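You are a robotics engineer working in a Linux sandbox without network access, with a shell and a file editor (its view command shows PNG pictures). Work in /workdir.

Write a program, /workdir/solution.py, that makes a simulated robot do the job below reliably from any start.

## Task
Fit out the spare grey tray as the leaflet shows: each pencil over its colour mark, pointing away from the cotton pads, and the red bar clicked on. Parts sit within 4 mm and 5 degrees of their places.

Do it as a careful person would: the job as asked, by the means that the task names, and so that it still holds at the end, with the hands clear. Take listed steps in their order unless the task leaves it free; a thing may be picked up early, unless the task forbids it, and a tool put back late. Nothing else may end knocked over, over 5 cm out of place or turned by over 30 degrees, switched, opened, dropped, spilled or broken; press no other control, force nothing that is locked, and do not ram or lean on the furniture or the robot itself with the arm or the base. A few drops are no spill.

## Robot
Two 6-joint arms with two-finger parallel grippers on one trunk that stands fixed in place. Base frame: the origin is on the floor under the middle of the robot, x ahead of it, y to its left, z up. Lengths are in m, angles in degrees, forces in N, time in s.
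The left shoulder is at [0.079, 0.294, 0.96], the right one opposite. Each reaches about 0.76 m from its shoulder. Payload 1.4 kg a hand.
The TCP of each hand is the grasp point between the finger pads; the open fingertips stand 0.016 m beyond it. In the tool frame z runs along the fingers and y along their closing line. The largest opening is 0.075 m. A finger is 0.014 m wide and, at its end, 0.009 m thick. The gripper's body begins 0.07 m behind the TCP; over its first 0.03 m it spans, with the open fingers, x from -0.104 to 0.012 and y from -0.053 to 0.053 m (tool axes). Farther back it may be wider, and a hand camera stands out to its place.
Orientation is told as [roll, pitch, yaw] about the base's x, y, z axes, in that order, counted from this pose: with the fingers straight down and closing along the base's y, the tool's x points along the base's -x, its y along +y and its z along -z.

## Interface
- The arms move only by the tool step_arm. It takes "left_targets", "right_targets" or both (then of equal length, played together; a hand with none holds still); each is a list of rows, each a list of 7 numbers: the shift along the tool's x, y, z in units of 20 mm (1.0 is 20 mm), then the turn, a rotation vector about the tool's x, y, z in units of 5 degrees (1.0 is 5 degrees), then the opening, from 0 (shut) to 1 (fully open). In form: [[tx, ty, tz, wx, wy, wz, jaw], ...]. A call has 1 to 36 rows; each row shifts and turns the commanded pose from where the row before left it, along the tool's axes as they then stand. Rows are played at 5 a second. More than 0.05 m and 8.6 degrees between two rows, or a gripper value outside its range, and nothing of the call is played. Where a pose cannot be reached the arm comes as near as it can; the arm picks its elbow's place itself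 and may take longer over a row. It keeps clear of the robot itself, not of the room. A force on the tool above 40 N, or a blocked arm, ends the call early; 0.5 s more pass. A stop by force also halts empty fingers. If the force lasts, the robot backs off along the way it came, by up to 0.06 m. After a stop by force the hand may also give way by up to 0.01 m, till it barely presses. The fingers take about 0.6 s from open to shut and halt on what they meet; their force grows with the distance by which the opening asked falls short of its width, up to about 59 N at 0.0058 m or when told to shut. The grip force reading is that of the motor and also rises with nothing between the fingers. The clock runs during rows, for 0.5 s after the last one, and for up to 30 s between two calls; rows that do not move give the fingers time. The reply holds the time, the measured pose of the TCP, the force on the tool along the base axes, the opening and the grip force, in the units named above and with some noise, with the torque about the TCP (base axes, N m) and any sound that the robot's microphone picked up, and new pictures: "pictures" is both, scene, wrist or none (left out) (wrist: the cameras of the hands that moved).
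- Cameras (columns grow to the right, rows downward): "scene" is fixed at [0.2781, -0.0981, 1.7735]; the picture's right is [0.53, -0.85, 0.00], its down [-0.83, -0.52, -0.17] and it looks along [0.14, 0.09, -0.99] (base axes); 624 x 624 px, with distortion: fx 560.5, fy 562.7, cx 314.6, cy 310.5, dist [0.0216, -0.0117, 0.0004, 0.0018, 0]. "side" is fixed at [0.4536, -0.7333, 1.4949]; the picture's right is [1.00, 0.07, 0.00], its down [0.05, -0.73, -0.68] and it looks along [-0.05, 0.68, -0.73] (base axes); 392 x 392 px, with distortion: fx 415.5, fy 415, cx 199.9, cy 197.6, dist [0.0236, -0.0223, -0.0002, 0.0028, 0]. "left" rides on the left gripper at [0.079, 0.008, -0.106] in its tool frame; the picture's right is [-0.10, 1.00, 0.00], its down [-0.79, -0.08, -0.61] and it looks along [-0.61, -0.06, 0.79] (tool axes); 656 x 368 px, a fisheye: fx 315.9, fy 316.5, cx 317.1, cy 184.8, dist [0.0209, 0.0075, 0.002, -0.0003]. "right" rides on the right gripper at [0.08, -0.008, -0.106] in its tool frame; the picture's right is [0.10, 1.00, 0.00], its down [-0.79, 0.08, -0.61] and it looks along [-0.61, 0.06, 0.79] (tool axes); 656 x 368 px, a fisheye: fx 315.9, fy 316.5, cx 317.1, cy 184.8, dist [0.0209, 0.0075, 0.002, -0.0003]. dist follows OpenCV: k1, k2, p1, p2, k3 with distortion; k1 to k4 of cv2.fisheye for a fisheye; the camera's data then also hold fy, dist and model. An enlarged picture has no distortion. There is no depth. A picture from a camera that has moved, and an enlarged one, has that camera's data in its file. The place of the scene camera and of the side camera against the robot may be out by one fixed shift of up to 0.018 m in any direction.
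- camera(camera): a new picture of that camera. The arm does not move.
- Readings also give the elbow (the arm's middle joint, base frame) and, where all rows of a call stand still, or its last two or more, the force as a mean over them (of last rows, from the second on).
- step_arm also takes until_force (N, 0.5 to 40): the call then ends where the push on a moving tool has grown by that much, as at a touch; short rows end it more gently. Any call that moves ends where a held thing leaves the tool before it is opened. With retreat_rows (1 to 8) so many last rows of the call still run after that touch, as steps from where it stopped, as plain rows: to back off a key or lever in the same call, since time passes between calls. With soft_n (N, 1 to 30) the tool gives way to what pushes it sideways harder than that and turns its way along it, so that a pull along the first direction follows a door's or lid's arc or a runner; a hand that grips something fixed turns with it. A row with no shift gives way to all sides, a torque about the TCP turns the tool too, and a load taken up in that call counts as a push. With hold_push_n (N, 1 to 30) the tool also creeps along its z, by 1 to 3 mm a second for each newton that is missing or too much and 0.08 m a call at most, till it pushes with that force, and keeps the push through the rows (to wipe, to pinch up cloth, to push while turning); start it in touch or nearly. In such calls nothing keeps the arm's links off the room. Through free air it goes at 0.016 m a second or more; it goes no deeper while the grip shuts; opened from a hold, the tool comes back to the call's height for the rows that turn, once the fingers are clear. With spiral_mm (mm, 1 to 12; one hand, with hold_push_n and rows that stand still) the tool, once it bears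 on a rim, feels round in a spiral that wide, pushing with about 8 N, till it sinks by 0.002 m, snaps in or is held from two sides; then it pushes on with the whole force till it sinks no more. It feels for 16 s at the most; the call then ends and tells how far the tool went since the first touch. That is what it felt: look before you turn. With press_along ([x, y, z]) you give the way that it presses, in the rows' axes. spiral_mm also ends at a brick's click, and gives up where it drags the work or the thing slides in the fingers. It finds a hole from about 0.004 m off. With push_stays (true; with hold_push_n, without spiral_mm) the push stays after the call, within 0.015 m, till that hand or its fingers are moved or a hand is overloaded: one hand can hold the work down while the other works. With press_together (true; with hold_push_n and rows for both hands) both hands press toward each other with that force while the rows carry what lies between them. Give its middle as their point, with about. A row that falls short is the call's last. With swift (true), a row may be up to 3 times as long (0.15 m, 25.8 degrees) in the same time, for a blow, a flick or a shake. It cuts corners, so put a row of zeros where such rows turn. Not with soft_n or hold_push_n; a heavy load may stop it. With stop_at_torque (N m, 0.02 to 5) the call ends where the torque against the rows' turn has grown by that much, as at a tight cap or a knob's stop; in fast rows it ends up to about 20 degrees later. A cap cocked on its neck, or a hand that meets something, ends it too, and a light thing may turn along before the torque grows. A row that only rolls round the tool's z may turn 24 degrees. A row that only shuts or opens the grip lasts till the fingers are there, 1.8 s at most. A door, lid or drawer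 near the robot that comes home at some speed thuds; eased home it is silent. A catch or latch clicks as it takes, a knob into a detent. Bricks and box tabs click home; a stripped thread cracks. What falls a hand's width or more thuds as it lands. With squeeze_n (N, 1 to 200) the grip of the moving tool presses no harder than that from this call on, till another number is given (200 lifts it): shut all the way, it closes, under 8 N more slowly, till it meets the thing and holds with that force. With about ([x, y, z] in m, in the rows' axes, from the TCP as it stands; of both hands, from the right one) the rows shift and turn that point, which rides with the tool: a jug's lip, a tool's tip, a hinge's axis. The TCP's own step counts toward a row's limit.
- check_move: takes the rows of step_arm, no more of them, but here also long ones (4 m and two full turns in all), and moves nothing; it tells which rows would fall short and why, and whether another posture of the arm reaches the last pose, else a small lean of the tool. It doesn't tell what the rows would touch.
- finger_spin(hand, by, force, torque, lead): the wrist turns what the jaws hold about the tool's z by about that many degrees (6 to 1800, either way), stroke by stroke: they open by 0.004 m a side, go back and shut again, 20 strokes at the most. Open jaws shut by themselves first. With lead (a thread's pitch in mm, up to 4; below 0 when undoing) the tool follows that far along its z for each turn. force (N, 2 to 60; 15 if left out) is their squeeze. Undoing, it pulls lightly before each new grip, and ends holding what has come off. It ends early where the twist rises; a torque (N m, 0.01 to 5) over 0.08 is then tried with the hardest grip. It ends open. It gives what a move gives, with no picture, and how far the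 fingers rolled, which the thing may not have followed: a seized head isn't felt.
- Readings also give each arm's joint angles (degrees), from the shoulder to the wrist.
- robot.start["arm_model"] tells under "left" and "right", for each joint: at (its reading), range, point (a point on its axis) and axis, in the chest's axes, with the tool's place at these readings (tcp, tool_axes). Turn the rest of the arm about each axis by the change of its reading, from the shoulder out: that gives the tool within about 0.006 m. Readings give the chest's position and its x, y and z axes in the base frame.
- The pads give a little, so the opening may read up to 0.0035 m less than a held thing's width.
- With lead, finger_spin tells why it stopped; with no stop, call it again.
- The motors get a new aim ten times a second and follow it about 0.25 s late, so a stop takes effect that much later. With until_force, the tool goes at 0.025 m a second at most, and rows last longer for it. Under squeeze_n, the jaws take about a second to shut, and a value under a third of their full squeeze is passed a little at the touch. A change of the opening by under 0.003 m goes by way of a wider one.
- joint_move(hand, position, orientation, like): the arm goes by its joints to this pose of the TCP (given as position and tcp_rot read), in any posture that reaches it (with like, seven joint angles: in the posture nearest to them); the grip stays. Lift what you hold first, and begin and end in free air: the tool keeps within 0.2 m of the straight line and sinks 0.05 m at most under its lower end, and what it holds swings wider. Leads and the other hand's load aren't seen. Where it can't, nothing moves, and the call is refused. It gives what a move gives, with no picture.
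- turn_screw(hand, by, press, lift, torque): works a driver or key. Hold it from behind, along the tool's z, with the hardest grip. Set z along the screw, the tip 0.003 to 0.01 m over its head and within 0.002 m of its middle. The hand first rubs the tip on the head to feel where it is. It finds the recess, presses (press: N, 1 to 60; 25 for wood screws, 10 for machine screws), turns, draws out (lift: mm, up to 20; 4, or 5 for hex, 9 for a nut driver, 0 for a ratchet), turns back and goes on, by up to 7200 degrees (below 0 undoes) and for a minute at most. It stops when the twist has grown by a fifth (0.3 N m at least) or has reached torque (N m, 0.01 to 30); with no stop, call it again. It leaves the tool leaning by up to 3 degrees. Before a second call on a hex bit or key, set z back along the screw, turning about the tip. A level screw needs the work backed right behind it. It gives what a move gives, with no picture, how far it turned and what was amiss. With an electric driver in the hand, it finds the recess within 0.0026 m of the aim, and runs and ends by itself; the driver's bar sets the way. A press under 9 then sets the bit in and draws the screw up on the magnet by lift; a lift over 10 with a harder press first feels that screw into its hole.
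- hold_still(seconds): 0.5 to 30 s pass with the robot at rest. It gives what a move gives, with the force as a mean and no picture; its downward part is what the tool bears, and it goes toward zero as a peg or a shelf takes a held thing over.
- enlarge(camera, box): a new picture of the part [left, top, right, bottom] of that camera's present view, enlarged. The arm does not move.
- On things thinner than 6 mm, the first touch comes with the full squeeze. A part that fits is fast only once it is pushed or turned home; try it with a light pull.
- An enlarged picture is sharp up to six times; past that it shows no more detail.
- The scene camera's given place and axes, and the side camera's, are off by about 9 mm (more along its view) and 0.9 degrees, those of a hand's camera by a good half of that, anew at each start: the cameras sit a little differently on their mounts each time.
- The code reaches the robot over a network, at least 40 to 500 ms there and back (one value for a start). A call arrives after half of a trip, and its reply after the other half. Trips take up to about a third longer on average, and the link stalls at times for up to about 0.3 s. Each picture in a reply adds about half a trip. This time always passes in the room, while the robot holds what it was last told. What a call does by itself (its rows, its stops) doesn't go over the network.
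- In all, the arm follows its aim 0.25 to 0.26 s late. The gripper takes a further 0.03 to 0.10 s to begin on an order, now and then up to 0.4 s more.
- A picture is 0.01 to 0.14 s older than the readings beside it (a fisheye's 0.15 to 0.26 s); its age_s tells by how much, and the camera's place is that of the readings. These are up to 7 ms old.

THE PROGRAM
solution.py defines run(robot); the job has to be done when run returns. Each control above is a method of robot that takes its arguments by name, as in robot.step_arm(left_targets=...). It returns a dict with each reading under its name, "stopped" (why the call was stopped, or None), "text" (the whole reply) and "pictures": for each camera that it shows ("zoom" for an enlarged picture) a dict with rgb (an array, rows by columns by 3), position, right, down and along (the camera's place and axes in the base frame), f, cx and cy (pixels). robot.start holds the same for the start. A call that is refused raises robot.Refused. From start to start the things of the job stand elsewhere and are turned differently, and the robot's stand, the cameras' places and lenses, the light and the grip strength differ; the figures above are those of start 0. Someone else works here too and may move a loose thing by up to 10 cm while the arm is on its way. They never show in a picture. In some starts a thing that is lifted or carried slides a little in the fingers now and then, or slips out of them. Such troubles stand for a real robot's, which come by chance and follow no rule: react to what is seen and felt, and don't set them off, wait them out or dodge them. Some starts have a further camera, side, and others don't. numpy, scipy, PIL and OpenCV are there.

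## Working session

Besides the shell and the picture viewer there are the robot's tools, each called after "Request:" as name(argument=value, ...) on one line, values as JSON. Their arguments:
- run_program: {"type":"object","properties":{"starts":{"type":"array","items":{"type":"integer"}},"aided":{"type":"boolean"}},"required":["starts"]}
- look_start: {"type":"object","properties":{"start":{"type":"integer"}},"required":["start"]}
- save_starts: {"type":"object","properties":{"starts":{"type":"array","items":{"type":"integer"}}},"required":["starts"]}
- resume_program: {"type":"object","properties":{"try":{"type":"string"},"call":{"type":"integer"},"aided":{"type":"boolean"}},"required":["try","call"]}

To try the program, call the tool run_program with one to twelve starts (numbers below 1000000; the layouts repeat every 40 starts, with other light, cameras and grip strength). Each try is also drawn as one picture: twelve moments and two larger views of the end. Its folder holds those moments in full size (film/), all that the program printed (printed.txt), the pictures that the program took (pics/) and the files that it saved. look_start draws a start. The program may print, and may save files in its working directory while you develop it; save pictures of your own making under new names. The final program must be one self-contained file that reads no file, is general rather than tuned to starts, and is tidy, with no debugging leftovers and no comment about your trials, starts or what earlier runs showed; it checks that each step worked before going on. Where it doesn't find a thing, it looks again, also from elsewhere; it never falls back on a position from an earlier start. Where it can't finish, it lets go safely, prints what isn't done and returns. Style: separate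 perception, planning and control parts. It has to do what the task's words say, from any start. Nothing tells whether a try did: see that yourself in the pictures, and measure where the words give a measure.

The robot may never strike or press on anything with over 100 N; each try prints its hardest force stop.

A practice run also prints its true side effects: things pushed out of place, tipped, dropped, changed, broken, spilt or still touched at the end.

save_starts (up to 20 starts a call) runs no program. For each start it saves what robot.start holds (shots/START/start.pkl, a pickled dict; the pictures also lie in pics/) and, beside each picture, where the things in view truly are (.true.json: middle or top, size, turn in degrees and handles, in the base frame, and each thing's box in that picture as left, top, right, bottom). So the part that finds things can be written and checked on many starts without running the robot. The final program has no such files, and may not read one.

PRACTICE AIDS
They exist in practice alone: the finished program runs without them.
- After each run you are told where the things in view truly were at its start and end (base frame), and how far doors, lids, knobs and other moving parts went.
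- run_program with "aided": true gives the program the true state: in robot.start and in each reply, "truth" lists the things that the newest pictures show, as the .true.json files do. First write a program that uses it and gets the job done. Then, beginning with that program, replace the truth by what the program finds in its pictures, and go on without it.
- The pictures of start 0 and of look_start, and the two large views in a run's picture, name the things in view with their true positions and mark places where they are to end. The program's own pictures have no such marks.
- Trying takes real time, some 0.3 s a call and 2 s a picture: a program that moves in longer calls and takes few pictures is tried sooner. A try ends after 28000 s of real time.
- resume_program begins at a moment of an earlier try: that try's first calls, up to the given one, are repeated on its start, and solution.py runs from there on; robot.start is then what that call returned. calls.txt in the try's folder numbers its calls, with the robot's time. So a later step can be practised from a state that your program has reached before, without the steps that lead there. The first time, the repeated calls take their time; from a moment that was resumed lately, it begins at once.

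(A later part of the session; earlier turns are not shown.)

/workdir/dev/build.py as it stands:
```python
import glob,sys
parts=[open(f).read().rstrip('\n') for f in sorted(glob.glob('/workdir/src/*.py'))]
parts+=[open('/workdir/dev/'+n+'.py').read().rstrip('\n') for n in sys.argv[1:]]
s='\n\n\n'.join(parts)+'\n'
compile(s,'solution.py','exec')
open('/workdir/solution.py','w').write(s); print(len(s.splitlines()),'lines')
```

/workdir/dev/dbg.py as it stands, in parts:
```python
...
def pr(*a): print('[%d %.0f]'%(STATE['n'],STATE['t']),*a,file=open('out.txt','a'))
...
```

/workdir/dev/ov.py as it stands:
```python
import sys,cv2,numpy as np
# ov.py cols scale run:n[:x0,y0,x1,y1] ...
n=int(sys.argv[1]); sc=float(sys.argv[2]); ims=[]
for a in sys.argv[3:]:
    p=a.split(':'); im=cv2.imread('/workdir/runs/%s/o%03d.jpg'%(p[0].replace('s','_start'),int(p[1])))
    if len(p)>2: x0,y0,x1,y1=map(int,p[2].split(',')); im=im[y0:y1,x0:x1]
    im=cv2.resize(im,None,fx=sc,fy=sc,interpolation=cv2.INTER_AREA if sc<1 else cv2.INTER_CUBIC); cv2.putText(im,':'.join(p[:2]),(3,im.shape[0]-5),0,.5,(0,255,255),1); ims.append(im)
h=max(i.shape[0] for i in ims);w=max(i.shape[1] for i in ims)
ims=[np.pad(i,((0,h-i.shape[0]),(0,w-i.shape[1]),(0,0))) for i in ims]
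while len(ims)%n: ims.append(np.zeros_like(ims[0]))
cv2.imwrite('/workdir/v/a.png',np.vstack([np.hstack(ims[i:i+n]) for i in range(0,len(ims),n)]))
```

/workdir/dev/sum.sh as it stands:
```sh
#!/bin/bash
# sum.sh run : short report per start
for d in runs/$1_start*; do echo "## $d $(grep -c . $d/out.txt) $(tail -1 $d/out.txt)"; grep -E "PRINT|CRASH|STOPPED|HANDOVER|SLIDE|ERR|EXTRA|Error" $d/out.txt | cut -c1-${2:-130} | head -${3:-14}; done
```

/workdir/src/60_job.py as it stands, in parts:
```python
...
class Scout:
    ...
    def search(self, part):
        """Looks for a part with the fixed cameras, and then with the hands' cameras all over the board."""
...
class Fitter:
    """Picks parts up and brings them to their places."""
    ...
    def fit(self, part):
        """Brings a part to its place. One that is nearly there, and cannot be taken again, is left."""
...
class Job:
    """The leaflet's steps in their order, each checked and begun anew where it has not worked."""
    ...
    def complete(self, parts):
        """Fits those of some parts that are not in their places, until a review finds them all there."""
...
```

```bash
cd /workdir && cat src/10_geometry.py src/30_view.py src/32_locate.py
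```

```text
# ======================================================================
# Geometry: rigid poses (4 x 4, millimetres) and convex solids
# ======================================================================

X_AXIS, Y_AXIS, Z_AXIS = np.eye(3)


def unit(v):
    v = np.asarray(v, float)
    return v / (np.linalg.norm(v, axis=-1, keepdims=True) + 1e-12)


def pose(rotation=None, position=(0, 0, 0)):
    result = np.eye(4)
    if rotation is not None:
        result[:3, :3] = rotation
    result[:3, 3] = position
    return result


def shift(x=0.0, y=0.0, z=0.0):
    return pose(None, (x, y, z))


def rotation_of(vector):
    return cv2.Rodrigues(np.array(vector, float))[0]


def vector_of(rotation):
    return Rotation.from_matrix(rotation[:3, :3]).as_rotvec()


def turn(axis, degrees):
    return pose(rotation_of(np.asarray(axis) * math.radians(degrees)))


def pivot(point, axis, degrees):
    return shift(*point) @ turn(axis, degrees) @ shift(*-np.asarray(point))


def inverse(t):
    return pose(t[:3, :3].T, -t[:3, :3].T @ t[:3, 3])


def carry(t, points):
    return np.asarray(points, float) @ t[:3, :3].T + t[:3, 3]


def nudge(step):
    """The pose of a small motion: a shift (mm), then a rotation vector (degrees)."""
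    return pose(rotation_of(np.radians(step[3:])), step[:3])


def step_of(t):
    return np.r_[t[:3, 3], np.degrees(vector_of(t))]


def adjoint(t):
    """Turns small motions in the frame that `t` places into small motions in the outer frame."""
    rotation = t[:3, :3]
    lever = np.cross(t[:3, 3], rotation.T).T * math.radians(1)
    return np.block([[rotation, lever], [np.zeros((3, 3)), rotation]])


def gap(a, b):
    """Distance (mm) and angle (degrees) between two poses."""
    step = step_of(inverse(a) @ b)
    return np.linalg.norm(step[:3]), np.linalg.norm(step[3:])


def blend(a, b, share):
    rotation = a[:3, :3] @ rotation_of(vector_of(a[:3, :3].T @ b[:3, :3]) * share)
    return pose(rotation, a[:3, 3] + (b[:3, 3] - a[:3, 3]) * share)


def between(a, b, distance, angle):
    """Poses from after `a` up to `b`, in even steps no longer than a distance and an angle."""
    count = int(max(np.divide(gap(a, b), (distance, angle)))) + 1
    return [blend(a, b, (k + 1) / count) for k in range(count)]


def heading(direction):
    return math.degrees(math.atan2(direction[1], direction[0]))


def wrap(degrees, period=360.0):
    return (degrees + period / 2) % period - period / 2


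def levelled(t):
    """A pose like `t` whose x is level and whose roll about it is a whole quarter turn."""
    line = shift(*t[:3, 3]) @ turn(Z_AXIS, heading(t[:3, 0]))
    return min((line @ turn(X_AXIS, roll) for roll in (0, 90, -90, 180)), key=lambda p: gap(p, t)[1])


class Solid:
    """A convex body of one material. With `sharp` off, its edges are not used in fits."""

    def __init__(self, corners, material, sharp=True):
        corners = np.asarray(corners, float)
        hull = ConvexHull(corners)
        _, first, face = np.unique(np.round(hull.equations, 4) + 0.0, axis=0,
                                   return_index=True, return_inverse=True)
        face = face.ravel()
        edges = {}
        for i, (simplex, beside) in enumerate(zip(hull.simplices, hull.neighbors)):
            for k in range(3):
                if sharp and face[i] != face[beside[k]]:
                    edges[tuple(sorted(np.delete(simplex, k)))] = face[i], face[beside[k]]
        self.material = material
        self.corners = corners[hull.vertices]
        self.planes = hull.equations[first]
        self.middles = np.array([corners[hull.simplices[face == k]].mean((0, 1)) for k in range(len(first))])
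        self.edges = corners[np.array(list(edges), int).reshape(-1, 2)]
        self.sides = np.array(list(edges.values()), int).reshape(-1, 2)

    def at(self, t):
        other = copy.copy(self)
        other.corners, other.middles, other.edges = (carry(t, p) for p in (self.corners, self.middles, self.edges))
        other.planes = self.planes @ inverse(t)
        return other


def box(x, y, z, material, sharp=True):
    return Solid(list(itertools.product(x, y, z)), material, sharp)


def prism(outline, axis, span, material, sharp=True):
    """An outline, given in the two other coordinates, drawn out along an axis."""
    return Solid([np.insert(np.array(p, float), axis, s) for p in outline for s in span],
                 material, sharp)


def placed(solids, t):
    return [s.at(t) for s in solids]


def wire(solids, spacing):
    """Points along the edges of solids."""
    points = [np.linspace(a, b, int(np.linalg.norm(b - a) / spacing) + 2) for s in solids for a, b in s.edges]
    return np.unique(np.vstack(points).round(3), axis=0)


def cast(solids, origin, directions):
    """For each ray: the index of the first solid hit (-1: none), its range and its normal."""
    count = len(directions)
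    index, ranges, normals = np.full(count, -1), np.full(count, np.inf), np.zeros((count, 3))
    origin = np.asarray(origin, float)
    for i, solid in enumerate(solids):
        middle = (solid.corners.min(0) + solid.corners.max(0)) / 2
        radius2 = ((solid.corners - middle) ** 2).sum(1).max()
        offset = middle - origin
        near = np.flatnonzero(offset @ offset - (directions @ offset) ** 2 <= radius2)
        if not len(near):
            continue
        rate = solid.planes[:, :3] @ directions[near].T
        rate[np.abs(rate) < 1e-9] = 1e-9
        reach = -(solid.planes[:, :3] @ origin + solid.planes[:, 3])[:, None] / rate
        entries = np.where(rate < 0, reach, -np.inf)
        entry, leave = entries.max(0), np.where(rate > 0, reach, np.inf).min(0)
        hit = (entry < leave) & (entry > 0) & (entry < ranges[near])
        rays = near[hit]
        index[rays], ranges[rays] = i, entry[hit]
        normals[rays] = solid.planes[entries[:, hit].argmax(0), :3]
    return index, ranges, normals


def clearance(solids, points):
    """How far each point lies outside the nearest solid (a lower bound; negative inside)."""
    result = np.full(len(points), np.inf)
    low, high = points.min(0) - 40, points.max(0) + 40
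    for solid in solids:
        if (solid.corners.min(0) < high).all() and (solid.corners.max(0) > low).all():
            result = np.minimum(result, (solid.planes[:, :3] @ points.T
                                         + solid.planes[:, 3:]).max(0))
    return result
# ======================================================================
# Perception: pictures and the fit of models to their edges
# ======================================================================

PIXEL_ORIGIN = 0.5
EDGE_NOISE = 0.6


class View:
    """One picture, its lens and its camera's pose: as read (`given`) and as found (`pose`)."""

    def __init__(self, picture):
        axes = np.column_stack([picture["right"], picture["down"], picture["along"]])
        u, _, vt = np.linalg.svd(axes)
        self.given = pose(u @ vt, np.array(picture["position"]) * 1000)
        self.pose = self.given
        self.rgb = np.asarray(picture["rgb"])
        self.tone = np.log(self.rgb.astype(np.float32) + 8)
        self.size = np.array(self.rgb.shape[1::-1])
        self.focal = np.array([picture["f"], picture.get("fy", picture["f"])], float)
        self.centre = np.array([picture["cx"], picture["cy"]], float) - PIXEL_ORIGIN
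        self.dist = np.array(picture.get("dist", [0] * 5), float)
        self.fisheye = picture.get("model") == "fisheye"

    def lens(self, points):
        """Pixels of points that are given in the camera's frame."""
        x, y, z = np.moveaxis(points, -1, 0)
        k = self.dist
        if self.fisheye:
            r = np.hypot(x, y) + 1e-9
            a = np.arctan2(r, z)
            a2 = np.minimum(a * a, 2.5)
            scale = a * (1 + a2 * (k[0] + a2 * (k[1] + a2 * (k[2] + a2 * k[3])))) / r
            u, v = x * scale, y * scale
        else:
            z = np.maximum(z, 1e-3)
            x, y = x / z, y / z
            r2 = np.minimum(x * x + y * y, 1.5)
            scale = 1 + r2 * (k[0] + r2 * (k[1] + r2 * k[4]))
            u = x * scale + 2 * k[2] * x * y + k[3] * (r2 + 2 * x * x)
            v = y * scale + 2 * k[3] * x * y + k[2] * (r2 + 2 * y * y)
        return np.stack([u, v], -1) * self.focal + self.centre

    def project(self, points):
        return self.lens(carry(inverse(self.pose), points))

    def rays(self, pixels):
        """Directions, in the frame of `pose`, in which pixels look."""
        flat = (pixels - self.centre) / self.focal
        for _ in range(4):
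            if self.fisheye:
                a = np.linalg.norm(flat, axis=-1, keepdims=True)
                ray = np.concatenate([unit(flat) * np.sin(a), np.cos(a)], -1)
            else:
                ray = np.concatenate([flat, np.ones_like(flat[..., :1])], -1)
            flat = flat + 0.97 * (pixels - self.lens(ray)) / self.focal
        return unit(ray) @ self.pose[:3, :3].T

    def shows(self, pixels, margin=2):
        inside = ((pixels >= margin) & (pixels <= self.size - 1 - margin)).all(-1)
        if self.fisheye:
            inside &= np.linalg.norm((pixels - self.centre) / self.focal, axis=-1) < 1.06
        return inside

    def sample(self, pixels):
        """Log colours at a grid or a list of pixels."""
        grid = np.float32(pixels if pixels.ndim == 3 else pixels[None])
        tones = cv2.remap(self.tone, grid[..., 0], grid[..., 1], cv2.INTER_LINEAR,
                          borderMode=cv2.BORDER_REPLICATE)
        return tones.reshape(pixels.shape[:-1] + (3,))
class CameraFix:
    """A camera's pose in the board's frame, from the known things that its views show.

    `guess` and `covariance` (small motions in the camera's frame) tell what is known before;
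    `riders` are things that move with the camera, in its frame.
    """

    def __init__(self, views, solids, guess, covariance, riders=(), reach=8.0):
        for view in views:
            view.pose = guess
        spread = -adjoint(guess) @ np.linalg.cholesky(covariance)
        fit = Fit(views, solids, np.eye(4), spread, placed(riders, guess), reach)
        self.pose = inverse(fit.pose) @ guess
        self.share, self.count, self.missed = fit.share, fit.count, fit.missed
        back = np.linalg.inv(np.linalg.cholesky(covariance))
        self.information = back.T @ (fit.information - np.eye(6)) @ back
        for view in views:
            view.pose = self.pose


def silhouette(view, solids):
    """The pixels of a view that some solids cover."""
    columns, rows = view.size
    grid = np.stack(np.meshgrid(np.arange(0.0, columns, 4), np.arange(0.0, rows, 4)), -1)
    covered = cast(solids, view.pose[:3, 3], view.rays(grid.reshape(-1, 2)))[0] >= 0
    covered = ndimage.binary_dilation(covered.reshape(grid.shape[:2]))
    return np.kron(covered, np.ones((4, 4), bool))[:rows, :columns]


def overhead(view, frame, xs, ys, z, hidden):
    """A picture's log colours on a level grid (rows along y), and where the picture shows it."""
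    grid = np.stack(np.broadcast_arrays(xs[None], ys[:, None], z), -1)
    pixels = view.project(carry(frame, grid))
    shown = view.shows(pixels)
    columns, rows = np.int32(pixels[shown]).T
    shown[shown] = ~hidden[rows, columns]
    return view.sample(pixels), shown


def match_board(view, solids, yaws, reach, blinds=()):
    """Poses of a camera, best first, at which its picture lies best on the board's pattern.

    They are sought from the view's present pose, turned by `yaws` and shifted by up to `reach`.
    """
    cell = 4.0
    xs, ys = (np.arange(low - 12, high + 12, cell) for low, high in (BOARD_X, BOARD_Y))
    eye = np.array([0, 0, 1e5])
    grid = np.stack(np.broadcast_arrays(xs[None], ys[:, None], 0), -1).reshape(-1, 3)
    tones = np.array([TONES.get(s.material, TONES["wall"]) for s in solids])[cast(solids, eye, unit(grid - eye))[0]]
    pattern = cv2.GaussianBlur(np.float32(shade_split(tones).reshape(len(ys), len(xs), 3)), (0, 0), 0.7)
    wide_xs, wide_ys = (np.arange(v[0] - reach, v[-1] + reach, cell) for v in (xs, ys))
    hidden = silhouette(view, blinds)
    guesses = []
    for yaw in yaws:
        tones, shown = overhead(view, turn(Z_AXIS, yaw), wide_xs, wide_ys, 0, hidden)
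        picture = np.float32(shade_split(tones))
        picture[~shown] = picture[shown].mean(0) if shown.any() else 0
        scores = cv2.matchTemplate(picture, pattern, cv2.TM_CCOEFF_NORMED)
        _, score, _, (column, row) = cv2.minMaxLoc(scores)
        board = turn(Z_AXIS, yaw) @ shift(wide_xs[column] - xs[0], wide_ys[row] - ys[0])
        guesses.append((score, inverse(board) @ view.pose))
    return [guess for _, guess in sorted(guesses, key=lambda g: -g[0])[:4]]


def fit_mount(views, lens, opening):
    """A hand camera's pose on the tool, from the fingers in its views; None if they do not show."""
    scenery = [box((-3000, 3000), (-3000, 3000), (300, 310), "backdrop", False),
               box((-310, -300), (-3000, 3000), (-3000, 3000), "backdrop", False),
               box((-104, 14), (-80, 80), (-110, -54), UNKNOWN, False)]
    views = [copy.copy(view) for view in views]
    for view in views:
        view.pose = lens
    fingers, spread = finger_solids(opening), np.diag([4, 4, 4, 1, 1, 1])
    rough = max((Fit([view], fingers, np.eye(4), spread, scenery, 35) for view in views), key=lambda f: f.share)
    fit = Fit(views, fingers, rough.pose, spread, scenery, 6)
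    return inverse(fit.pose) @ lens if fit.share > 0.55 else None
```

```bash
cd /workdir && cat > dev/err3.py <<'EOF'
# subset job; pretend once that the bar has popped off
_let_go=Fitter.let_go; DONE=set()
def let_go(J,arm,put):
    p=arm.part
    _let_go(J,arm,put)
    if p.kind=='bar' and put.final and not DONE: DONE.add(1); arm.heard+='pop'; pr('  ERR fake pop')
Fitter.let_go=let_go
def close(J):
    P=J.world.parts; bar=P[-1]
    if bar.tried and bar.pose is None: J.scout.search(bar)
    J.complete(P[1:4]+[P[7],P[10]]); J.fitter.fit(bar)
Job.close=close
EOF
python dev/build.py dbg err3
```

```text
2772 lines
```

Request:
run_program(starts=[44,54,48,46,47], aided=true)

```text
start 44: the program ran to its end; ended at 569 s after 246 calls; force stops 0; side effects: none; picture: runs/039_start44/film.png
truly, at the start (base frame, m): tray divider middle [0.481, 0.175, 0.761], turned -90.0 degrees; pencil rest middle [0.459, -0.106, 0.757], turned 105.0 degrees; pencil rest middle [0.601, 0.167, 0.749], turned -169.0 degrees; carmine studio pencil middle [0.372, 0.33, 0.767], turned -90.0 degrees; tangerine studio pencil middle [0.486, 0.33, 0.767], turned 90.0 degrees; lemon studio pencil middle [0.258, 0.33, 0.767], turned -90.0 degrees; leaf studio pencil middle [0.448, 0.33, 0.767], turned -90.0 degrees; turquoise studio pencil middle [0.334, 0.33, 0.767], turned 90.0 degrees; cobalt studio pencil middle [0.524, 0.33, 0.767], turned -90.0 degrees; plum studio pencil middle [0.296, 0.33, 0.767], turned -90.0 degrees; blush studio pencil middle [0.41, 0.33, 0.767], turned -90.0 degrees; banded cotton pad bundle middle [0.353, -0.261, 0.758], turned -7.0 degrees; pink block eraser middle [0.55, 0.1, 0.755], turned -172.0 degrees; green block eraser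 middle [0.462, -0.239, 0.755], turned 40.0 degrees; clip bar middle [0.569, -0.042, 0.756], turned 9.0 degrees; spare grey tray middle [0.306, 0.055, 0.763], turned -90.0 degrees
truly, at the end (base frame, m): tray divider middle [0.481, 0.175, 0.761], turned -90.0 degrees; pencil rest middle [0.305, 0.049, 0.761], turned 90.0 degrees; pencil rest middle [0.305, -0.051, 0.761], turned 90.0 degrees; carmine studio pencil middle [0.251, -0.004, 0.768], turned -90.0 degrees; tangerine studio pencil middle [0.485, 0.33, 0.767], turned 90.0 degrees; lemon studio pencil middle [0.257, 0.33, 0.767], turned -90.0 degrees; leaf studio pencil middle [0.298, -0.004, 0.768], turned -90.0 degrees; turquoise studio pencil middle [0.333, 0.33, 0.767], turned 90.0 degrees; cobalt studio pencil middle [0.523, 0.33, 0.767], turned -90.0 degrees; plum studio pencil middle [0.295, 0.33, 0.767], turned -90.0 degrees; blush studio pencil middle [0.36, -0.006, 0.768], turned -90.0 degrees; banded cotton pad bundle middle [0.353, -0.261, 0.758], turned -6.0 degrees; pink block eraser middle [0.55, 0.1, 0.755], turned -172.0 degrees; green block eraser middle [0.462, -0.239, 0.755], turned 40.0 degrees; clip bar middle [0.306, 0.0, 0.782], turned 90.0 degrees

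start 54: the program ran to its end; ended at 794 s after 251 calls; force stops 0; side effects: none; picture: runs/039_start54/film.png
truly, at the start (base frame, m): tray divider middle [0.431, 0.075, 0.761], turned -90.0 degrees; pencil rest middle [0.45, 0.033, 0.757], turned 80.0 degrees; pencil rest middle [0.406, -0.152, 0.757], turned -17.0 degrees; carmine studio pencil middle [0.322, 0.23, 0.767], turned -90.0 degrees; tangerine studio pencil middle [0.436, 0.23, 0.767], turned 90.0 degrees; lemon studio pencil middle [0.208, 0.23, 0.767], turned -90.0 degrees; leaf studio pencil middle [0.398, 0.23, 0.767], turned -90.0 degrees; turquoise studio pencil middle [0.284, 0.23, 0.767], turned 90.0 degrees; cobalt studio pencil middle [0.474, 0.23, 0.767], turned -90.0 degrees; plum studio pencil middle [0.246, 0.23, 0.767], turned -90.0 degrees; blush studio pencil middle [0.36, 0.23, 0.767], turned -90.0 degrees; banded cotton pad bundle middle [0.299, -0.389, 0.757], turned -37.0 degrees; pink block eraser middle [0.288, -0.242, 0.755], turned -14.0 degrees; green block eraser middle [0.305, -0.306, 0.755], turned -84.0 degrees; clip bar middle [0.541, -0.153, 0.747], turned -1.0 degrees; pencil project board middle [0.341, -0.01, 0.754], turned -90.0 degrees
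truly, at the end (base frame, m): tray divider middle [0.431, 0.074, 0.761], turned -90.0 degrees; pencil rest middle [0.255, -0.052, 0.761], turned -90.0 degrees; pencil rest middle [0.254, -0.151, 0.761], turned -90.0 degrees; carmine studio pencil middle [0.2, -0.105, 0.768], turned -90.0 degrees; tangerine studio pencil middle [0.436, 0.229, 0.767], turned 90.0 degrees; lemon studio pencil middle [0.208, 0.229, 0.767], turned -90.0 degrees; leaf studio pencil middle [0.247, -0.104, 0.768], turned -90.0 degrees; turquoise studio pencil middle [0.284, 0.229, 0.767], turned 90.0 degrees; cobalt studio pencil middle [0.474, 0.229, 0.767], turned -90.0 degrees; plum studio pencil middle [0.246, 0.229, 0.767], turned -90.0 degrees; blush studio pencil middle [0.309, -0.106, 0.768], turned -90.0 degrees; banded cotton pad bundle middle [0.299, -0.389, 0.757], turned -36.0 degrees; pink block eraser middle [0.287, -0.243, 0.755], turned -14.0 degrees; green block eraser middle [0.304, -0.307, 0.755], turned -84.0 degrees; clip bar middle [0.255, -0.101, 0.782], turned 90.0 degrees

start 48: the program ran to its end; ended at 537 s after 190 calls; force stops 0; side effects: none; picture: runs/039_start48/film.png
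truly, at the start (base frame, m): tray divider middle [0.431, 0.125, 0.761], turned -90.0 degrees; pencil rest middle [0.546, 0.046, 0.749], turned -161.0 degrees; pencil rest middle [0.492, -0.168, 0.757], turned 8.0 degrees; carmine studio pencil middle [0.322, 0.28, 0.767], turned -90.0 degrees; tangerine studio pencil middle [0.436, 0.28, 0.767], turned 90.0 degrees; lemon studio pencil middle [0.208, 0.28, 0.767], turned -90.0 degrees; leaf studio pencil middle [0.398, 0.28, 0.767], turned -90.0 degrees; turquoise studio pencil middle [0.284, 0.28, 0.767], turned 90.0 degrees; cobalt studio pencil middle [0.474, 0.28, 0.767], turned -90.0 degrees; plum studio pencil middle [0.246, 0.28, 0.767], turned -90.0 degrees; blush studio pencil middle [0.36, 0.28, 0.767], turned -90.0 degrees; banded cotton pad bundle middle [0.195, -0.308, 0.759], turned -91.0 degrees; pink block eraser middle [0.268, -0.347, 0.747], turned -74.0 degrees; green block eraser middle [0.446, -0.115, 0.755], turned -22.0 degrees; clip bar middle [0.416, -0.28, 0.757], turned -21.0 degrees; pencil project board middle [0.341, 0.04, 0.754], turned -90.0 degrees
truly, at the end (base frame, m): tray divider middle [0.431, 0.125, 0.761], turned -90.0 degrees; pencil rest middle [0.254, -0.101, 0.761], turned -90.0 degrees; pencil rest middle [0.255, -0.001, 0.761], turned 90.0 degrees; carmine studio pencil middle [0.201, -0.054, 0.768], turned -91.0 degrees; tangerine studio pencil middle [0.436, 0.28, 0.767], turned 90.0 degrees; lemon studio pencil middle [0.208, 0.28, 0.767], turned -90.0 degrees; leaf studio pencil middle [0.247, -0.053, 0.768], turned -91.0 degrees; turquoise studio pencil middle [0.284, 0.28, 0.767], turned 90.0 degrees; cobalt studio pencil middle [0.474, 0.28, 0.767],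 turned -90.0 degrees; plum studio pencil middle [0.246, 0.28, 0.767], turned -90.0 degrees; blush studio pencil middle [0.309, -0.055, 0.768], turned -91.0 degrees; banded cotton pad bundle middle [0.195, -0.308, 0.759], turned -91.0 degrees; pink block eraser middle [0.268, -0.347, 0.747], turned -74.0 degrees; green block eraser middle [0.446, -0.115, 0.755], turned -22.0 degrees; clip bar middle [0.416, -0.28, 0.757], turned -21.0 degrees

start 46: the program ran to its end; ended at 628 s after 241 calls; force stops 0; side effects: none; picture: runs/039_start46/film.png
truly, at the start (base frame, m): tray divider middle [0.481, 0.025, 0.761], turned -90.0 degrees; pencil rest middle [0.586, 0.179, 0.754], turned 146.0 degrees; pencil rest middle [0.459, -0.155, 0.757], turned -90.0 degrees; carmine studio pencil middle [0.372, 0.18, 0.767], turned -90.0 degrees; tangerine studio pencil middle [0.486, 0.18, 0.767], turned 90.0 degrees; lemon studio pencil middle [0.258, 0.18, 0.767], turned -90.0 degrees; leaf studio pencil middle [0.448, 0.18, 0.767], turned -90.0 degrees; turquoise studio pencil middle [0.334, 0.18, 0.767], turned 90.0 degrees; cobalt studio pencil middle [0.524, 0.18, 0.767], turned -90.0 degrees; plum studio pencil middle [0.296, 0.18, 0.767], turned -90.0 degrees; blush studio pencil middle [0.41, 0.18, 0.767], turned -90.0 degrees; banded cotton pad bundle middle [0.504, -0.232, 0.76], turned -12.0 degrees; pink block eraser middle [0.474, -0.373, 0.755], turned 13.0 degrees; green block eraser middle [0.387, -0.306, 0.755], turned 41.0 degrees; clip bar middle [0.21, -0.403, 0.756], turned -10.0 degrees; spare grey tray middle [0.306, -0.095, 0.763], turned -90.0 degrees
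truly, at the end (base frame, m): tray divider middle [0.482, 0.025, 0.761], turned -90.0 degrees; pencil rest middle [0.317, -0.08, 0.765], turned 127.0 degrees; pencil rest middle [0.378, -0.16, 0.762], turned -53.0 degrees; carmine studio pencil middle [0.306, -0.155, 0.77], turned -53.0 degrees; tangerine studio pencil middle [0.486, 0.18, 0.767], turned 90.0 degrees; lemon studio pencil middle [0.258, 0.18, 0.767], turned -90.0 degrees; leaf studio pencil middle [0.342, -0.125, 0.77], turned -53.0 degrees; turquoise studio pencil middle [0.334, 0.18, 0.767], turned 90.0 degrees; cobalt studio pencil middle [0.524, 0.18, 0.767], turned -90.0 degrees; plum studio pencil middle [0.296, 0.18, 0.767], turned -90.0 degrees; blush studio pencil middle [0.392, -0.089, 0.77], turned -53.0 degrees; banded cotton pad bundle middle [0.505, -0.232, 0.76], turned -11.0 degrees; pink block eraser middle [0.475, -0.373, 0.755], turned 14.0 degrees; green block eraser middle [0.388, -0.306, 0.755], turned 41.0 degrees; clip bar middle [0.464, -0.081, 0.759], turned -138.0 degrees

start 47: the program ran to its end; ended at 653 s after 247 calls; force stops 0; side effects: none; picture: runs/039_start47/film.png
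truly, at the start (base frame, m): tray divider middle [0.431, -0.025, 0.761], turned -90.0 degrees; pencil rest middle [0.495, -0.174, 0.757], turned 102.0 degrees; pencil rest middle [0.355, -0.375, 0.757], turned -42.0 degrees; carmine studio pencil middle [0.322, 0.13, 0.767], turned -90.0 degrees; tangerine studio pencil middle [0.436, 0.13, 0.767], turned 90.0 degrees; lemon studio pencil middle [0.208, 0.13, 0.767], turned -90.0 degrees; leaf studio pencil middle [0.398, 0.13, 0.767], turned -90.0 degrees; turquoise studio pencil middle [0.284, 0.13, 0.767], turned 90.0 degrees; cobalt studio pencil middle [0.474, 0.13, 0.767], turned -90.0 degrees; plum studio pencil middle [0.246, 0.13, 0.767], turned -90.0 degrees; blush studio pencil middle [0.36, 0.13, 0.767], turned -90.0 degrees; banded cotton pad bundle middle [0.198, -0.424, 0.76], turned 73.0 degrees; pink block eraser middle [0.451, -0.342, 0.755], turned -171.0 degrees; green block eraser middle [0.358, -0.506, 0.747], turned -81.0 degrees; clip bar middle [0.442, -0.285, 0.758], turned 87.0 degrees; spare grey tray middle [0.256, -0.145, 0.763], turned -90.0 degrees
truly, at the end (base frame, m): tray divider middle [0.431, -0.026, 0.761], turned -90.0 degrees; pencil rest middle [0.412, -0.104, 0.778], turned 155.0 degrees; pencil rest middle [0.321, -0.062, 0.777], turned -25.0 degrees; carmine studio pencil middle [0.347, -0.134, 0.774], turned -25.0 degrees; tangerine studio pencil middle [0.436, 0.13, 0.767], turned 90.0 degrees; lemon studio pencil middle [0.208, 0.13, 0.767], turned -90.0 degrees; leaf studio pencil middle [0.362, -0.091, 0.783], turned -25.0 degrees; turquoise studio pencil middle [0.284, 0.13, 0.767], turned 90.0 degrees; cobalt studio pencil middle [0.474, 0.13, 0.767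], turned -90.0 degrees; plum studio pencil middle [0.246, 0.13, 0.767], turned -90.0 degrees; blush studio pencil middle [0.369, -0.027, 0.795], turned -25.0 degrees; banded cotton pad bundle middle [0.198, -0.424, 0.76], turned 73.0 degrees; pink block eraser middle [0.376, -0.378, 0.755], turned -178.0 degrees; green block eraser middle [0.358, -0.506, 0.747], turned -81.0 degrees; clip bar middle [0.365, -0.086, 0.798], turned 155.0 degrees
```

```bash
cd /workdir && dev/sum.sh 039 150 14; python dev/q1.py 039; awk '/===== red bar/{f=1} f' runs/039_start46/out.txt | cut -c1-150 | grep -v -E "pencil sh" | sed -n 12,50p
```

```text
## runs/039_start44 233 [246 570] END r911
[174 391] EXTRA [('heard', 'snap')]
[180 397]   ERR fake pop
[180 397] PRINT red bar: it has come off again
[195 448] STOPPED stopped in row 1 (left hand): the held thing left the tool; the commanded pose is now the measured one
[195 448] EXTRA [('heard', 'pop'), ('stopped in row 1 (left hand)', 'the held thing left the tool; the commanded pose is now the measured one')]
[196 449] PRINT red bar: stopped in row 1 (left hand): the held thing left the tool; the commanded pose is now the measured one
[234 547] EXTRA [('heard', 'snap')]
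[246 570] PRINT Not done: divider, purple pencil, blue pencil, turquoise pencil, yellow pencil, orange pencil, cotton pads, green eraser, pink eraser
## runs/039_start46 220 [241 628] END r1025
[179 437] EXTRA [('heard', 'snap')]
[185 445]   ERR fake pop
[185 445] PRINT red bar: it has come off again
[200 492] EXTRA [('heard', 'pop')]
[205 509] PRINT red bar: the board does not show where it should
[223 558] PRINT review: the board does not show where it should
[231 588] PRINT review: the board does not show where it should
[239 618] PRINT review: the board does not show where it should
[239 618] PRINT Given up at: review
[241 628] PRINT Not done: divider, purple pencil, blue pencil, turquoise pencil, yellow pencil, orange pencil, cotton pads, green eraser, pink eraser,
## runs/039_start47 232 [247 653] END r1082
[178 438] EXTRA [('heard', 'snap')]
[184 445]   ERR fake pop
[184 445] PRINT red bar: it has come off again
[199 494] STOPPED stopped in row 14 (right hand): the held thing left the tool; the commanded pose is now the measured one
[199 494] EXTRA [('heard', 'thud'), ('stopped in row 14 (right hand)', 'the held thing left the tool; the commanded pose is now the measured one')]
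[200 495] PRINT red bar: stopped in row 14 (right hand): the held thing left the tool; the commanded pose is now the measured one
[221 550] PRINT red bar: the board does not show where it should
[229 581] PRINT review: the board does not show where it should
[237 612] PRINT review: the board does not show where it should
[245 641] PRINT review: the board does not show where it should
[245 641] PRINT Given up at: review
[247 653] PRINT Not done: divider, purple pencil, blue pencil, turquoise pencil, yellow pencil, orange pencil, cotton pads, green eraser, pink eraser,
## runs/039_start48 173 [190 537] END r831
[144 357] PRINT red pencil: the board does not show where it should
[153 422] PRINT red pencil: the fingers have not shut on it
[176 484] PRINT red pencil: the board does not show where it should
[180 498] PRINT red pencil: the board does not show where it should
[184 513] PRINT red pencil: the board does not show where it should
[188 528] PRINT red pencil: the board does not show where it should
[188 528] PRINT Given up at: red pencil
[190 537] PRINT Not done: divider, purple pencil, blue pencil, turquoise pencil, yellow pencil, orange pencil, red pencil, cotton pads, green eraser, 
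## runs/039_start54 236 [251 794] END r1266
[157 476] PRINT red bar: the fingers have not shut on it
[190 624]   HANDOVER (178.4 50.3 97.6 11.0 -62.3 -148.7) l tip(29.0 -0.0 -7.9) z(-1.7 0.0 -9.8) w14.0
[213 690] EXTRA [('heard', 'snap')]
[219 700]   ERR fake pop
[219 700] PRINT red bar: it has come off again
[232 752] EXTRA [('heard', 'pop')]
[239 765] EXTRA [('heard', 'snap')]
[251 794] PRINT Not done: divider, purple pencil, blue pencil, turquoise pencil, yellow pencil, orange pencil, cotton pads, green eraser, pink eraser
14 final y mean -0.14 sd 1.06 [4 8 2 0 0 0]
0 11 -0.4 1.1
10 3 0.7 0.5
[173 428]   lower (0.0 0.0 2.0 0.0 0.0 0.0)
[175 432]    creep (0.4 0.1 3.2 -0.1 -0.2 0.1) F (-0.3 -0.4 4.8)
[176 433]    creep (0.7 -0.2 3.3 0.0 -0.2 -0.0) F (-1.4 0.2 4.4)
[177 434]    creep (1.1 -0.2 2.7 0.1 -0.3 -0.1) F (-1.3 -1.0 4.6)
[178 435]    creep (1.0 0.1 2.5 0.1 -0.3 0.0) F (-1.2 -1.3 2.8)
[179 437] EXTRA [('heard', 'snap')]
[179 437]     push (293.1 -155.8 800.6) (-0.7 4.2 1.6) (-2.1 -0.8 19.9)
[180 438]    press 20 (-1.0 -0.6 -4.2 -0.2 0.6 -0.0) (-0.0 -55.6 33.3 -0.1 0.2 -0.0) 'snap'
[181 439]    jaw 15.0 -> 15.0 0.1 (-0.1 0.1 -0.0)
[182 440]    jaw 15.0 -> 15.0 0.0 (-0.0 -0.0 -0.0)
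[183 442]    creep (-0.0 0.2 -0.3 0.1 -0.2 0.0) F (-0.5 -1.0 -1.3)
[185 445]   ERR fake pop
[185 445] PRINT red bar: it has come off again
[185 445]   free_hands
[185 445] ===== review
[187 448]  look r 0.89 714  (-0.5 -0.2 -0.3) open 75.3
[189 453]  look r 0.86 459  (-0.6 -0.4 0.9) open 75.3
[189 453] ===== red bar r720 (319.7 -94.9 745.4) (323.2 -97.5 744.5)
[189 453]   plan 2.0 r tip(-17.5 0.0 4.1) z(-1.7 0.0 -9.8) w8.0 open 24 swing (0.0 0.0 -0.0)
[191 462]  look r 0.87 859  (1.2 0.1 -0.5) open 75.3
[191 462]   track red bar sh 0.99 n 109 g 0.81 d (-0.1 0.7 -0.1 0.1 -0.1 0.3)   TRUE-est (1.2 -0.2 0.8) tilt 0 h23
[191 462]   plan 2.0 r tip(-17.5 0.0 4.1) z(-1.7 0.0 -9.8) w8.0 open 24 swing (0.0 0.0 -0.0)
[192 473]    jaw 24.0 -> 23.8 0.0 (-0.2 -0.1 -0.1)
[194 476]    creep (-0.7 0.1 -0.1 -0.1 0.1 -0.0) F (-0.3 -0.2 0.4)
[195 478]    jaw 0.0 -> 6.6 42.3 (-0.5 -0.3 -1.1)
[196 479]    creep (-0.1 0.1 -3.7 0.0 -0.1 -0.0) F (-0.8 -0.2 -2.9)
[199 483]  look r 0.36 382 UNFIXED MULTI (0.9 -0.1 -0.4) open 6.6
[200 492] EXTRA [('heard', 'pop')]
[201 493]  look r 0.50 254 UNFIXED MULTI (0.0 -0.0 -0.1) open 6.6
[203 502]  look r 0.52 457 UNFIXED MULTI (-0.0 0.1 -0.0) open 6.6
[205 509]  look r 0.57 348 UNFIXED MULTI (0.0 0.1 -0.1) open 6.6
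[205 509] PRINT red bar: the board does not show where it should
[205 509]   free_hands
[206 515]   lower (115.0 50.0 -21.7 0.0 0.0 90.0)
[208 518]    creep (0.0 0.9 16.6 -0.2 -0.1 0.0) F (0.1 0.4 8.3)
[209 520]    creep (0.2 0.9 16.4 -0.2 -0.2 0.3) F (0.0 1.7 10.7)
[210 522]    creep (0.3 0.8 16.2 -0.2 -0.3 0.2) F (0.7 1.5 10.1)
[211 524]    creep (1.2 1.0 27.5 -0.2 -0.6 -0.0) F (-1.2 0.4 13.5)
[212 526]    jaw 16.0 -> 15.9 0.0 (-0.5 -0.4 1.0)
```

```bash
cd /workdir && tail -40 runs/039_start48/out.txt | cut -c1-170; echo; awk '/fake pop/{f=1} f' runs/039_start44/out.txt | cut -c1-150 | grep -v -E "pencil sh" | head -36
```

```text
[149 404]   track red pencil sh 0.88 n 50 g 0.57 d (6.2 8.8 -0.7 0.1 0.2 -0.7)   TRUE-est (-7.7 6.2 -14.0) tilt 7 h8
[149 404]   plan 6.4 r tip(30.0 0.0 -3.8) z(0.0 0.0 -10.0) w7.1 open 23 swing (-21.0 0.0 0.0)
[150 417]    jaw 23.1 -> 24.7 0.0 (-0.1 -0.3 -0.1)
[152 420]    creep (-0.8 -1.2 0.8 -0.3 -0.1 0.3) F (-0.2 -0.7 1.1)
[153 422]    jaw 0.0 -> 0.1 39.8 (-0.1 -0.0 0.0)
[153 422] PRINT red pencil: the fingers have not shut on it
[153 422]   free_hands
[154 423]    jaw 5.1 -> 5.9 0.1 (-0.0 -0.0 -0.0)
[155 425]    creep (-0.2 0.1 -0.4 0.1 -0.2 0.3) F (-0.5 -0.3 -1.0)
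[157 427]    jaw 62.0 -> 62.1 0.0 (0.1 -0.0 0.0)
[157 427] ===== red pencil r668 (255.7 8.7 746.9) (260.5 5.3 749.7)
[157 427]   SEARCH red pencil
[167 437] survey scene (256.2 32.0 733.7 0.4 0.6 0.2)
[167 437]   located red pencil (-54.1 -58.6 18.7 -0.0 -0.0 -90.6) False
[170 453]  look r 0.59 595  MULTI (0.3 0.9 0.2) open 75.1
[172 465]  look r 0.78 451  (-0.6 -0.3 -0.7) open 75.1
[172 465]   track red pencil sh 0.96 n 49 g 0.62 d (-0.7 -1.0 -0.1 0.1 0.2 -0.1)   TRUE-est (1.1 -0.1 1.4) tilt 7 h8
[172 465]   STUDY red pencil True (-54.4 -58.6 19.8 -0.1 -0.1 -90.5) TRUE-est (0.4 0.6 0.2) tilt 7 h8
[174 474]  look r 0.55 504 UNFIXED MULTI (-0.2 0.1 0.2) open 75.1
[176 484]  look r 0.85 455  (0.1 -0.2 1.0) open 75.1
[176 484] PRINT red pencil: the board does not show where it should
[176 484]   free_hands
[176 484] ===== red pencil r757 (255.7 8.7 746.9) (260.9 4.7 747.6)
[178 489]  look r 0.55 512 UNFIXED MULTI (-0.6 -0.8 0.0) open 75.1
[180 498]  look r 0.85 452  (-0.6 0.3 -0.2) open 75.1
[180 498] PRINT red pencil: the board does not show where it should
[180 498]   free_hands
[180 498] ===== red pencil r776 (255.7 8.7 746.9) (261.3 4.2 747.5)
[182 504]  look r 0.56 526 UNFIXED MULTI (0.1 0.1 0.1) open 75.1
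[184 513]  look r 0.85 455  (0.4 -0.5 0.3) open 75.1
[184 513] PRINT red pencil: the board does not show where it should
[184 513]   free_hands
[184 513] ===== red pencil r800 (255.7 8.7 746.9) (260.7 4.8 747.3)
[186 519]  look r 0.56 520 UNFIXED MULTI (-0.3 -0.5 -0.5) open 75.1
[188 528]  look r 0.85 454  (-0.3 -0.1 -0.8) open 75.1
[188 528] PRINT red pencil: the board does not show where it should
[188 528] PRINT Given up at: red pencil
[188 528]   free_hands
[190 537] PRINT Not done: divider, purple pencil, blue pencil, turquoise pencil, yellow pencil, orange pencil, red pencil, cotton pads, green eraser, pink eraser, red bar
[190 537] END r831

[180 397]   ERR fake pop
[180 397] PRINT red bar: it has come off again
[180 397]   free_hands
[180 397] ===== review
[182 401]  look r 0.87 560  (1.7 -0.1 0.8) open 74.8
[184 407]  look r 0.84 515  (0.8 -0.9 -0.1) open 74.8
[184 407] ===== red bar r667 (291.1 48.6 750.6) (296.0 54.8 753.5)
[184 407]   plan 2.0 l tip(17.5 0.0 4.1) z(1.7 -0.0 -9.8) w8.0 open 24 swing (0.0 -0.0 -0.0)
[189 430]  look l 0.88 810  (1.3 0.7 0.4) open 75.0
[189 430]   track red bar sh 0.93 n 109 g 0.82 d (-1.2 0.9 0.1 0.1 0.2 0.3)   TRUE-est (0.2 -0.0 2.5) tilt 0 h23
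[189 430]   plan 2.0 l tip(17.5 0.0 4.1) z(1.7 -0.0 -9.8) w8.0 open 24 swing (-0.0 -0.0 0.0)
[190 442]    jaw 24.0 -> 25.4 0.2 (-0.0 -0.1 0.0)
[192 445]    creep (-0.6 0.0 -1.0 0.1 0.1 -0.0) F (1.2 -1.4 0.2)
[193 446]    jaw 0.0 -> 12.9 24.2 (-0.5 0.4 -1.0)
[194 448]    creep (0.8 -1.0 -2.9 -0.0 -0.0 -0.0) F (2.4 -1.0 -2.7)
[195 448] STOPPED stopped in row 1 (left hand): the held thing left the tool; the commanded pose is now the measured one
[195 448] EXTRA [('heard', 'pop'), ('stopped in row 1 (left hand)', 'the held thing left the tool; the commanded pose is now the measured one')]
[196 449] PRINT red bar: stopped in row 1 (left hand): the held thing left the tool; the commanded pose is now the measured one
[196 449]   free_hands
[197 450]    jaw 11.9 -> 11.8 0.1 (0.0 -0.0 0.0)
[198 452]    creep (0.8 -0.9 1.2 -0.2 -0.2 -0.0) F (0.9 -0.4 -0.9)
[199 453]   SEARCH red bar
[208 461] survey scene (315.4 38.7 747.2 -0.8 -0.1 -1.0)
[208 461]   located red bar (0.3 -55.6 35.6 0.1 1.9 -0.0) False
[211 476]  look r 0.88 958  (1.1 -0.7 -0.3) open 74.8
[213 481]  look r 0.83 502  (-0.9 -0.2 -1.2) open 74.8
[213 481]   track red bar sh 0.80 n 55 g 0.74 d (1.0 0.2 -0.2 -0.0 -0.4 0.9)   TRUE-est (-0.3 0.4 -0.4) tilt 0 h23
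[213 481]   STUDY red bar True (0.7 -55.4 35.0 6.9 -0.2 -0.1) TRUE-est (0.3 0.4 0.0) tilt 0 h23
[213 481] ===== review
[215 489]  look r 0.91 581  (0.6 -0.4 0.3) open 74.8
[217 496]  look r 0.86 533  (0.5 -0.4 -1.7) open 74.8
[217 496] ===== red bar r801 (290.7 48.3 751.0) (294.1 56.1 751.1)
[217 496]   plan 2.0 l tip(-17.5 0.0 4.1) z(-1.7 0.0 -9.8) w8.0 open 24 swing (0.0 0.0 -0.0)
[222 519]  look l 0.90 895  (0.8 0.5 0.2) open 74.8
[222 519]   track red bar sh 0.98 n 118 g 0.83 d (-0.4 -0.1 -0.2 -0.1 0.1 0.1)   TRUE-est (0.7 0.5 0.3) tilt 0 h23
[222 519]   plan 2.0 l tip(-17.5 0.0 4.1) z(-1.7 0.0 -9.8) w8.0 open 24 swing (0.0 0.0 -0.0)
```

```bash
cd /workdir && awk '/===== red pencil/{f=1} f' runs/039_start48/out.txt | cut -c1-150 | head -26; ls runs/039_start48/o1[34]*.jpg | xargs -n1 basename | tr '\n' ' '; python dev/ov.py 2 0.8 039s48:174 039s48:176 039s48:170 039s48:149
```

```text
[119 297] ===== red pencil r456 (256.9 9.6 747.1) (260.3 5.9 749.3)
[119 297]   plan 5.1 l tip(-30.0 0.0 -3.8) z(0.0 0.0 -10.0) w7.1 open 23 swing (0.0 0.0 0.0)
[121 310]  look l 0.83 547  (-0.3 -0.4 -0.1) open 74.7
[121 310]   track red pencil sh 1.00 n 64 g 0.63 d (-0.2 -0.5 -0.0 0.0 -0.0 -0.1)   TRUE-est (1.2 1.1 1.6) tilt 0 h8
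[121 310]   plan 5.0 l tip(-30.0 0.0 -3.8) z(0.0 0.0 -10.0) w7.1 open 23 swing (0.0 0.0 0.0)
[122 317]    jaw 23.1 -> 23.2 0.1 (0.0 0.3 0.1)
[124 320]    creep (-0.9 -0.5 -0.9 -0.0 0.5 -0.0) F (0.4 0.1 0.9)
[125 322]    jaw 0.0 -> 6.0 25.0 (0.9 -0.3 -0.9)
[126 323]    creep (0.7 -0.0 -0.5 -0.0 -0.1 0.0) F (0.0 0.4 -1.3)
[129 329]  look l 0.97 374  (-0.6 -1.1 0.8) open 6.0
[129 329]   in_hand red pencil sh 1.00 n 22 g 0.47 d (0.2 -0.1 0.2 0.0 0.2 0.1)   TRUE-est (0.6 0.5 1.3) tilt 1 h8
[129 329]   lower (0.0 0.0 15.0 -26.0 0.0 0.0)
[131 333]    creep (-0.4 -0.1 -0.9 0.1 0.0 0.1) F (0.3 -0.5 0.4)
[132 334]  look l 0.85 268  (-0.1 0.4 -1.3) open 6.0
[132 334]   in_hand red pencil sh 1.00 n 37 g 0.51 d (-0.1 -0.1 0.1 0.0 0.0 -0.1)   TRUE-est (0.7 0.7 1.4) tilt 1 h7
[133 335]    creep (-0.9 -0.0 0.1 0.1 0.2 -0.0) F (1.5 -2.5 -1.2)
[134 336]    jaw 11.1 -> 11.2 0.2 (0.1 -0.1 -0.1)
[135 338]    creep (-0.1 -0.9 0.5 -0.1 -0.1 -0.2) F (1.5 -2.7 -1.4)
[137 340]    jaw 30.0 -> 30.2 0.0 (0.2 -0.1 0.2)
[138 341]  look l 0.98 352  (0.5 0.5 -0.0) open 30.2
[138 341]   in_place red pencil sh 1.00 n 47 g 0.63 d (0.1 -0.4 0.0 -0.0 -0.1 -0.4)   TRUE-est (0.6 0.1 0.3) tilt 7 h8
[139 344]    jaw 40.0 -> 40.0 0.0 (0.0 -0.0 0.2)
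[142 350]  look l 0.55 507 UNFIXED MULTI (-0.0 -0.0 -0.0) open 74.7
[144 357]  look l 0.85 772  (1.1 0.6 0.1) open 74.7
[144 357] PRINT red pencil: the board does not show where it should
[144 357]   free_hands
o132.jpg o138.jpg o142.jpg o144.jpg o149.jpg 
```

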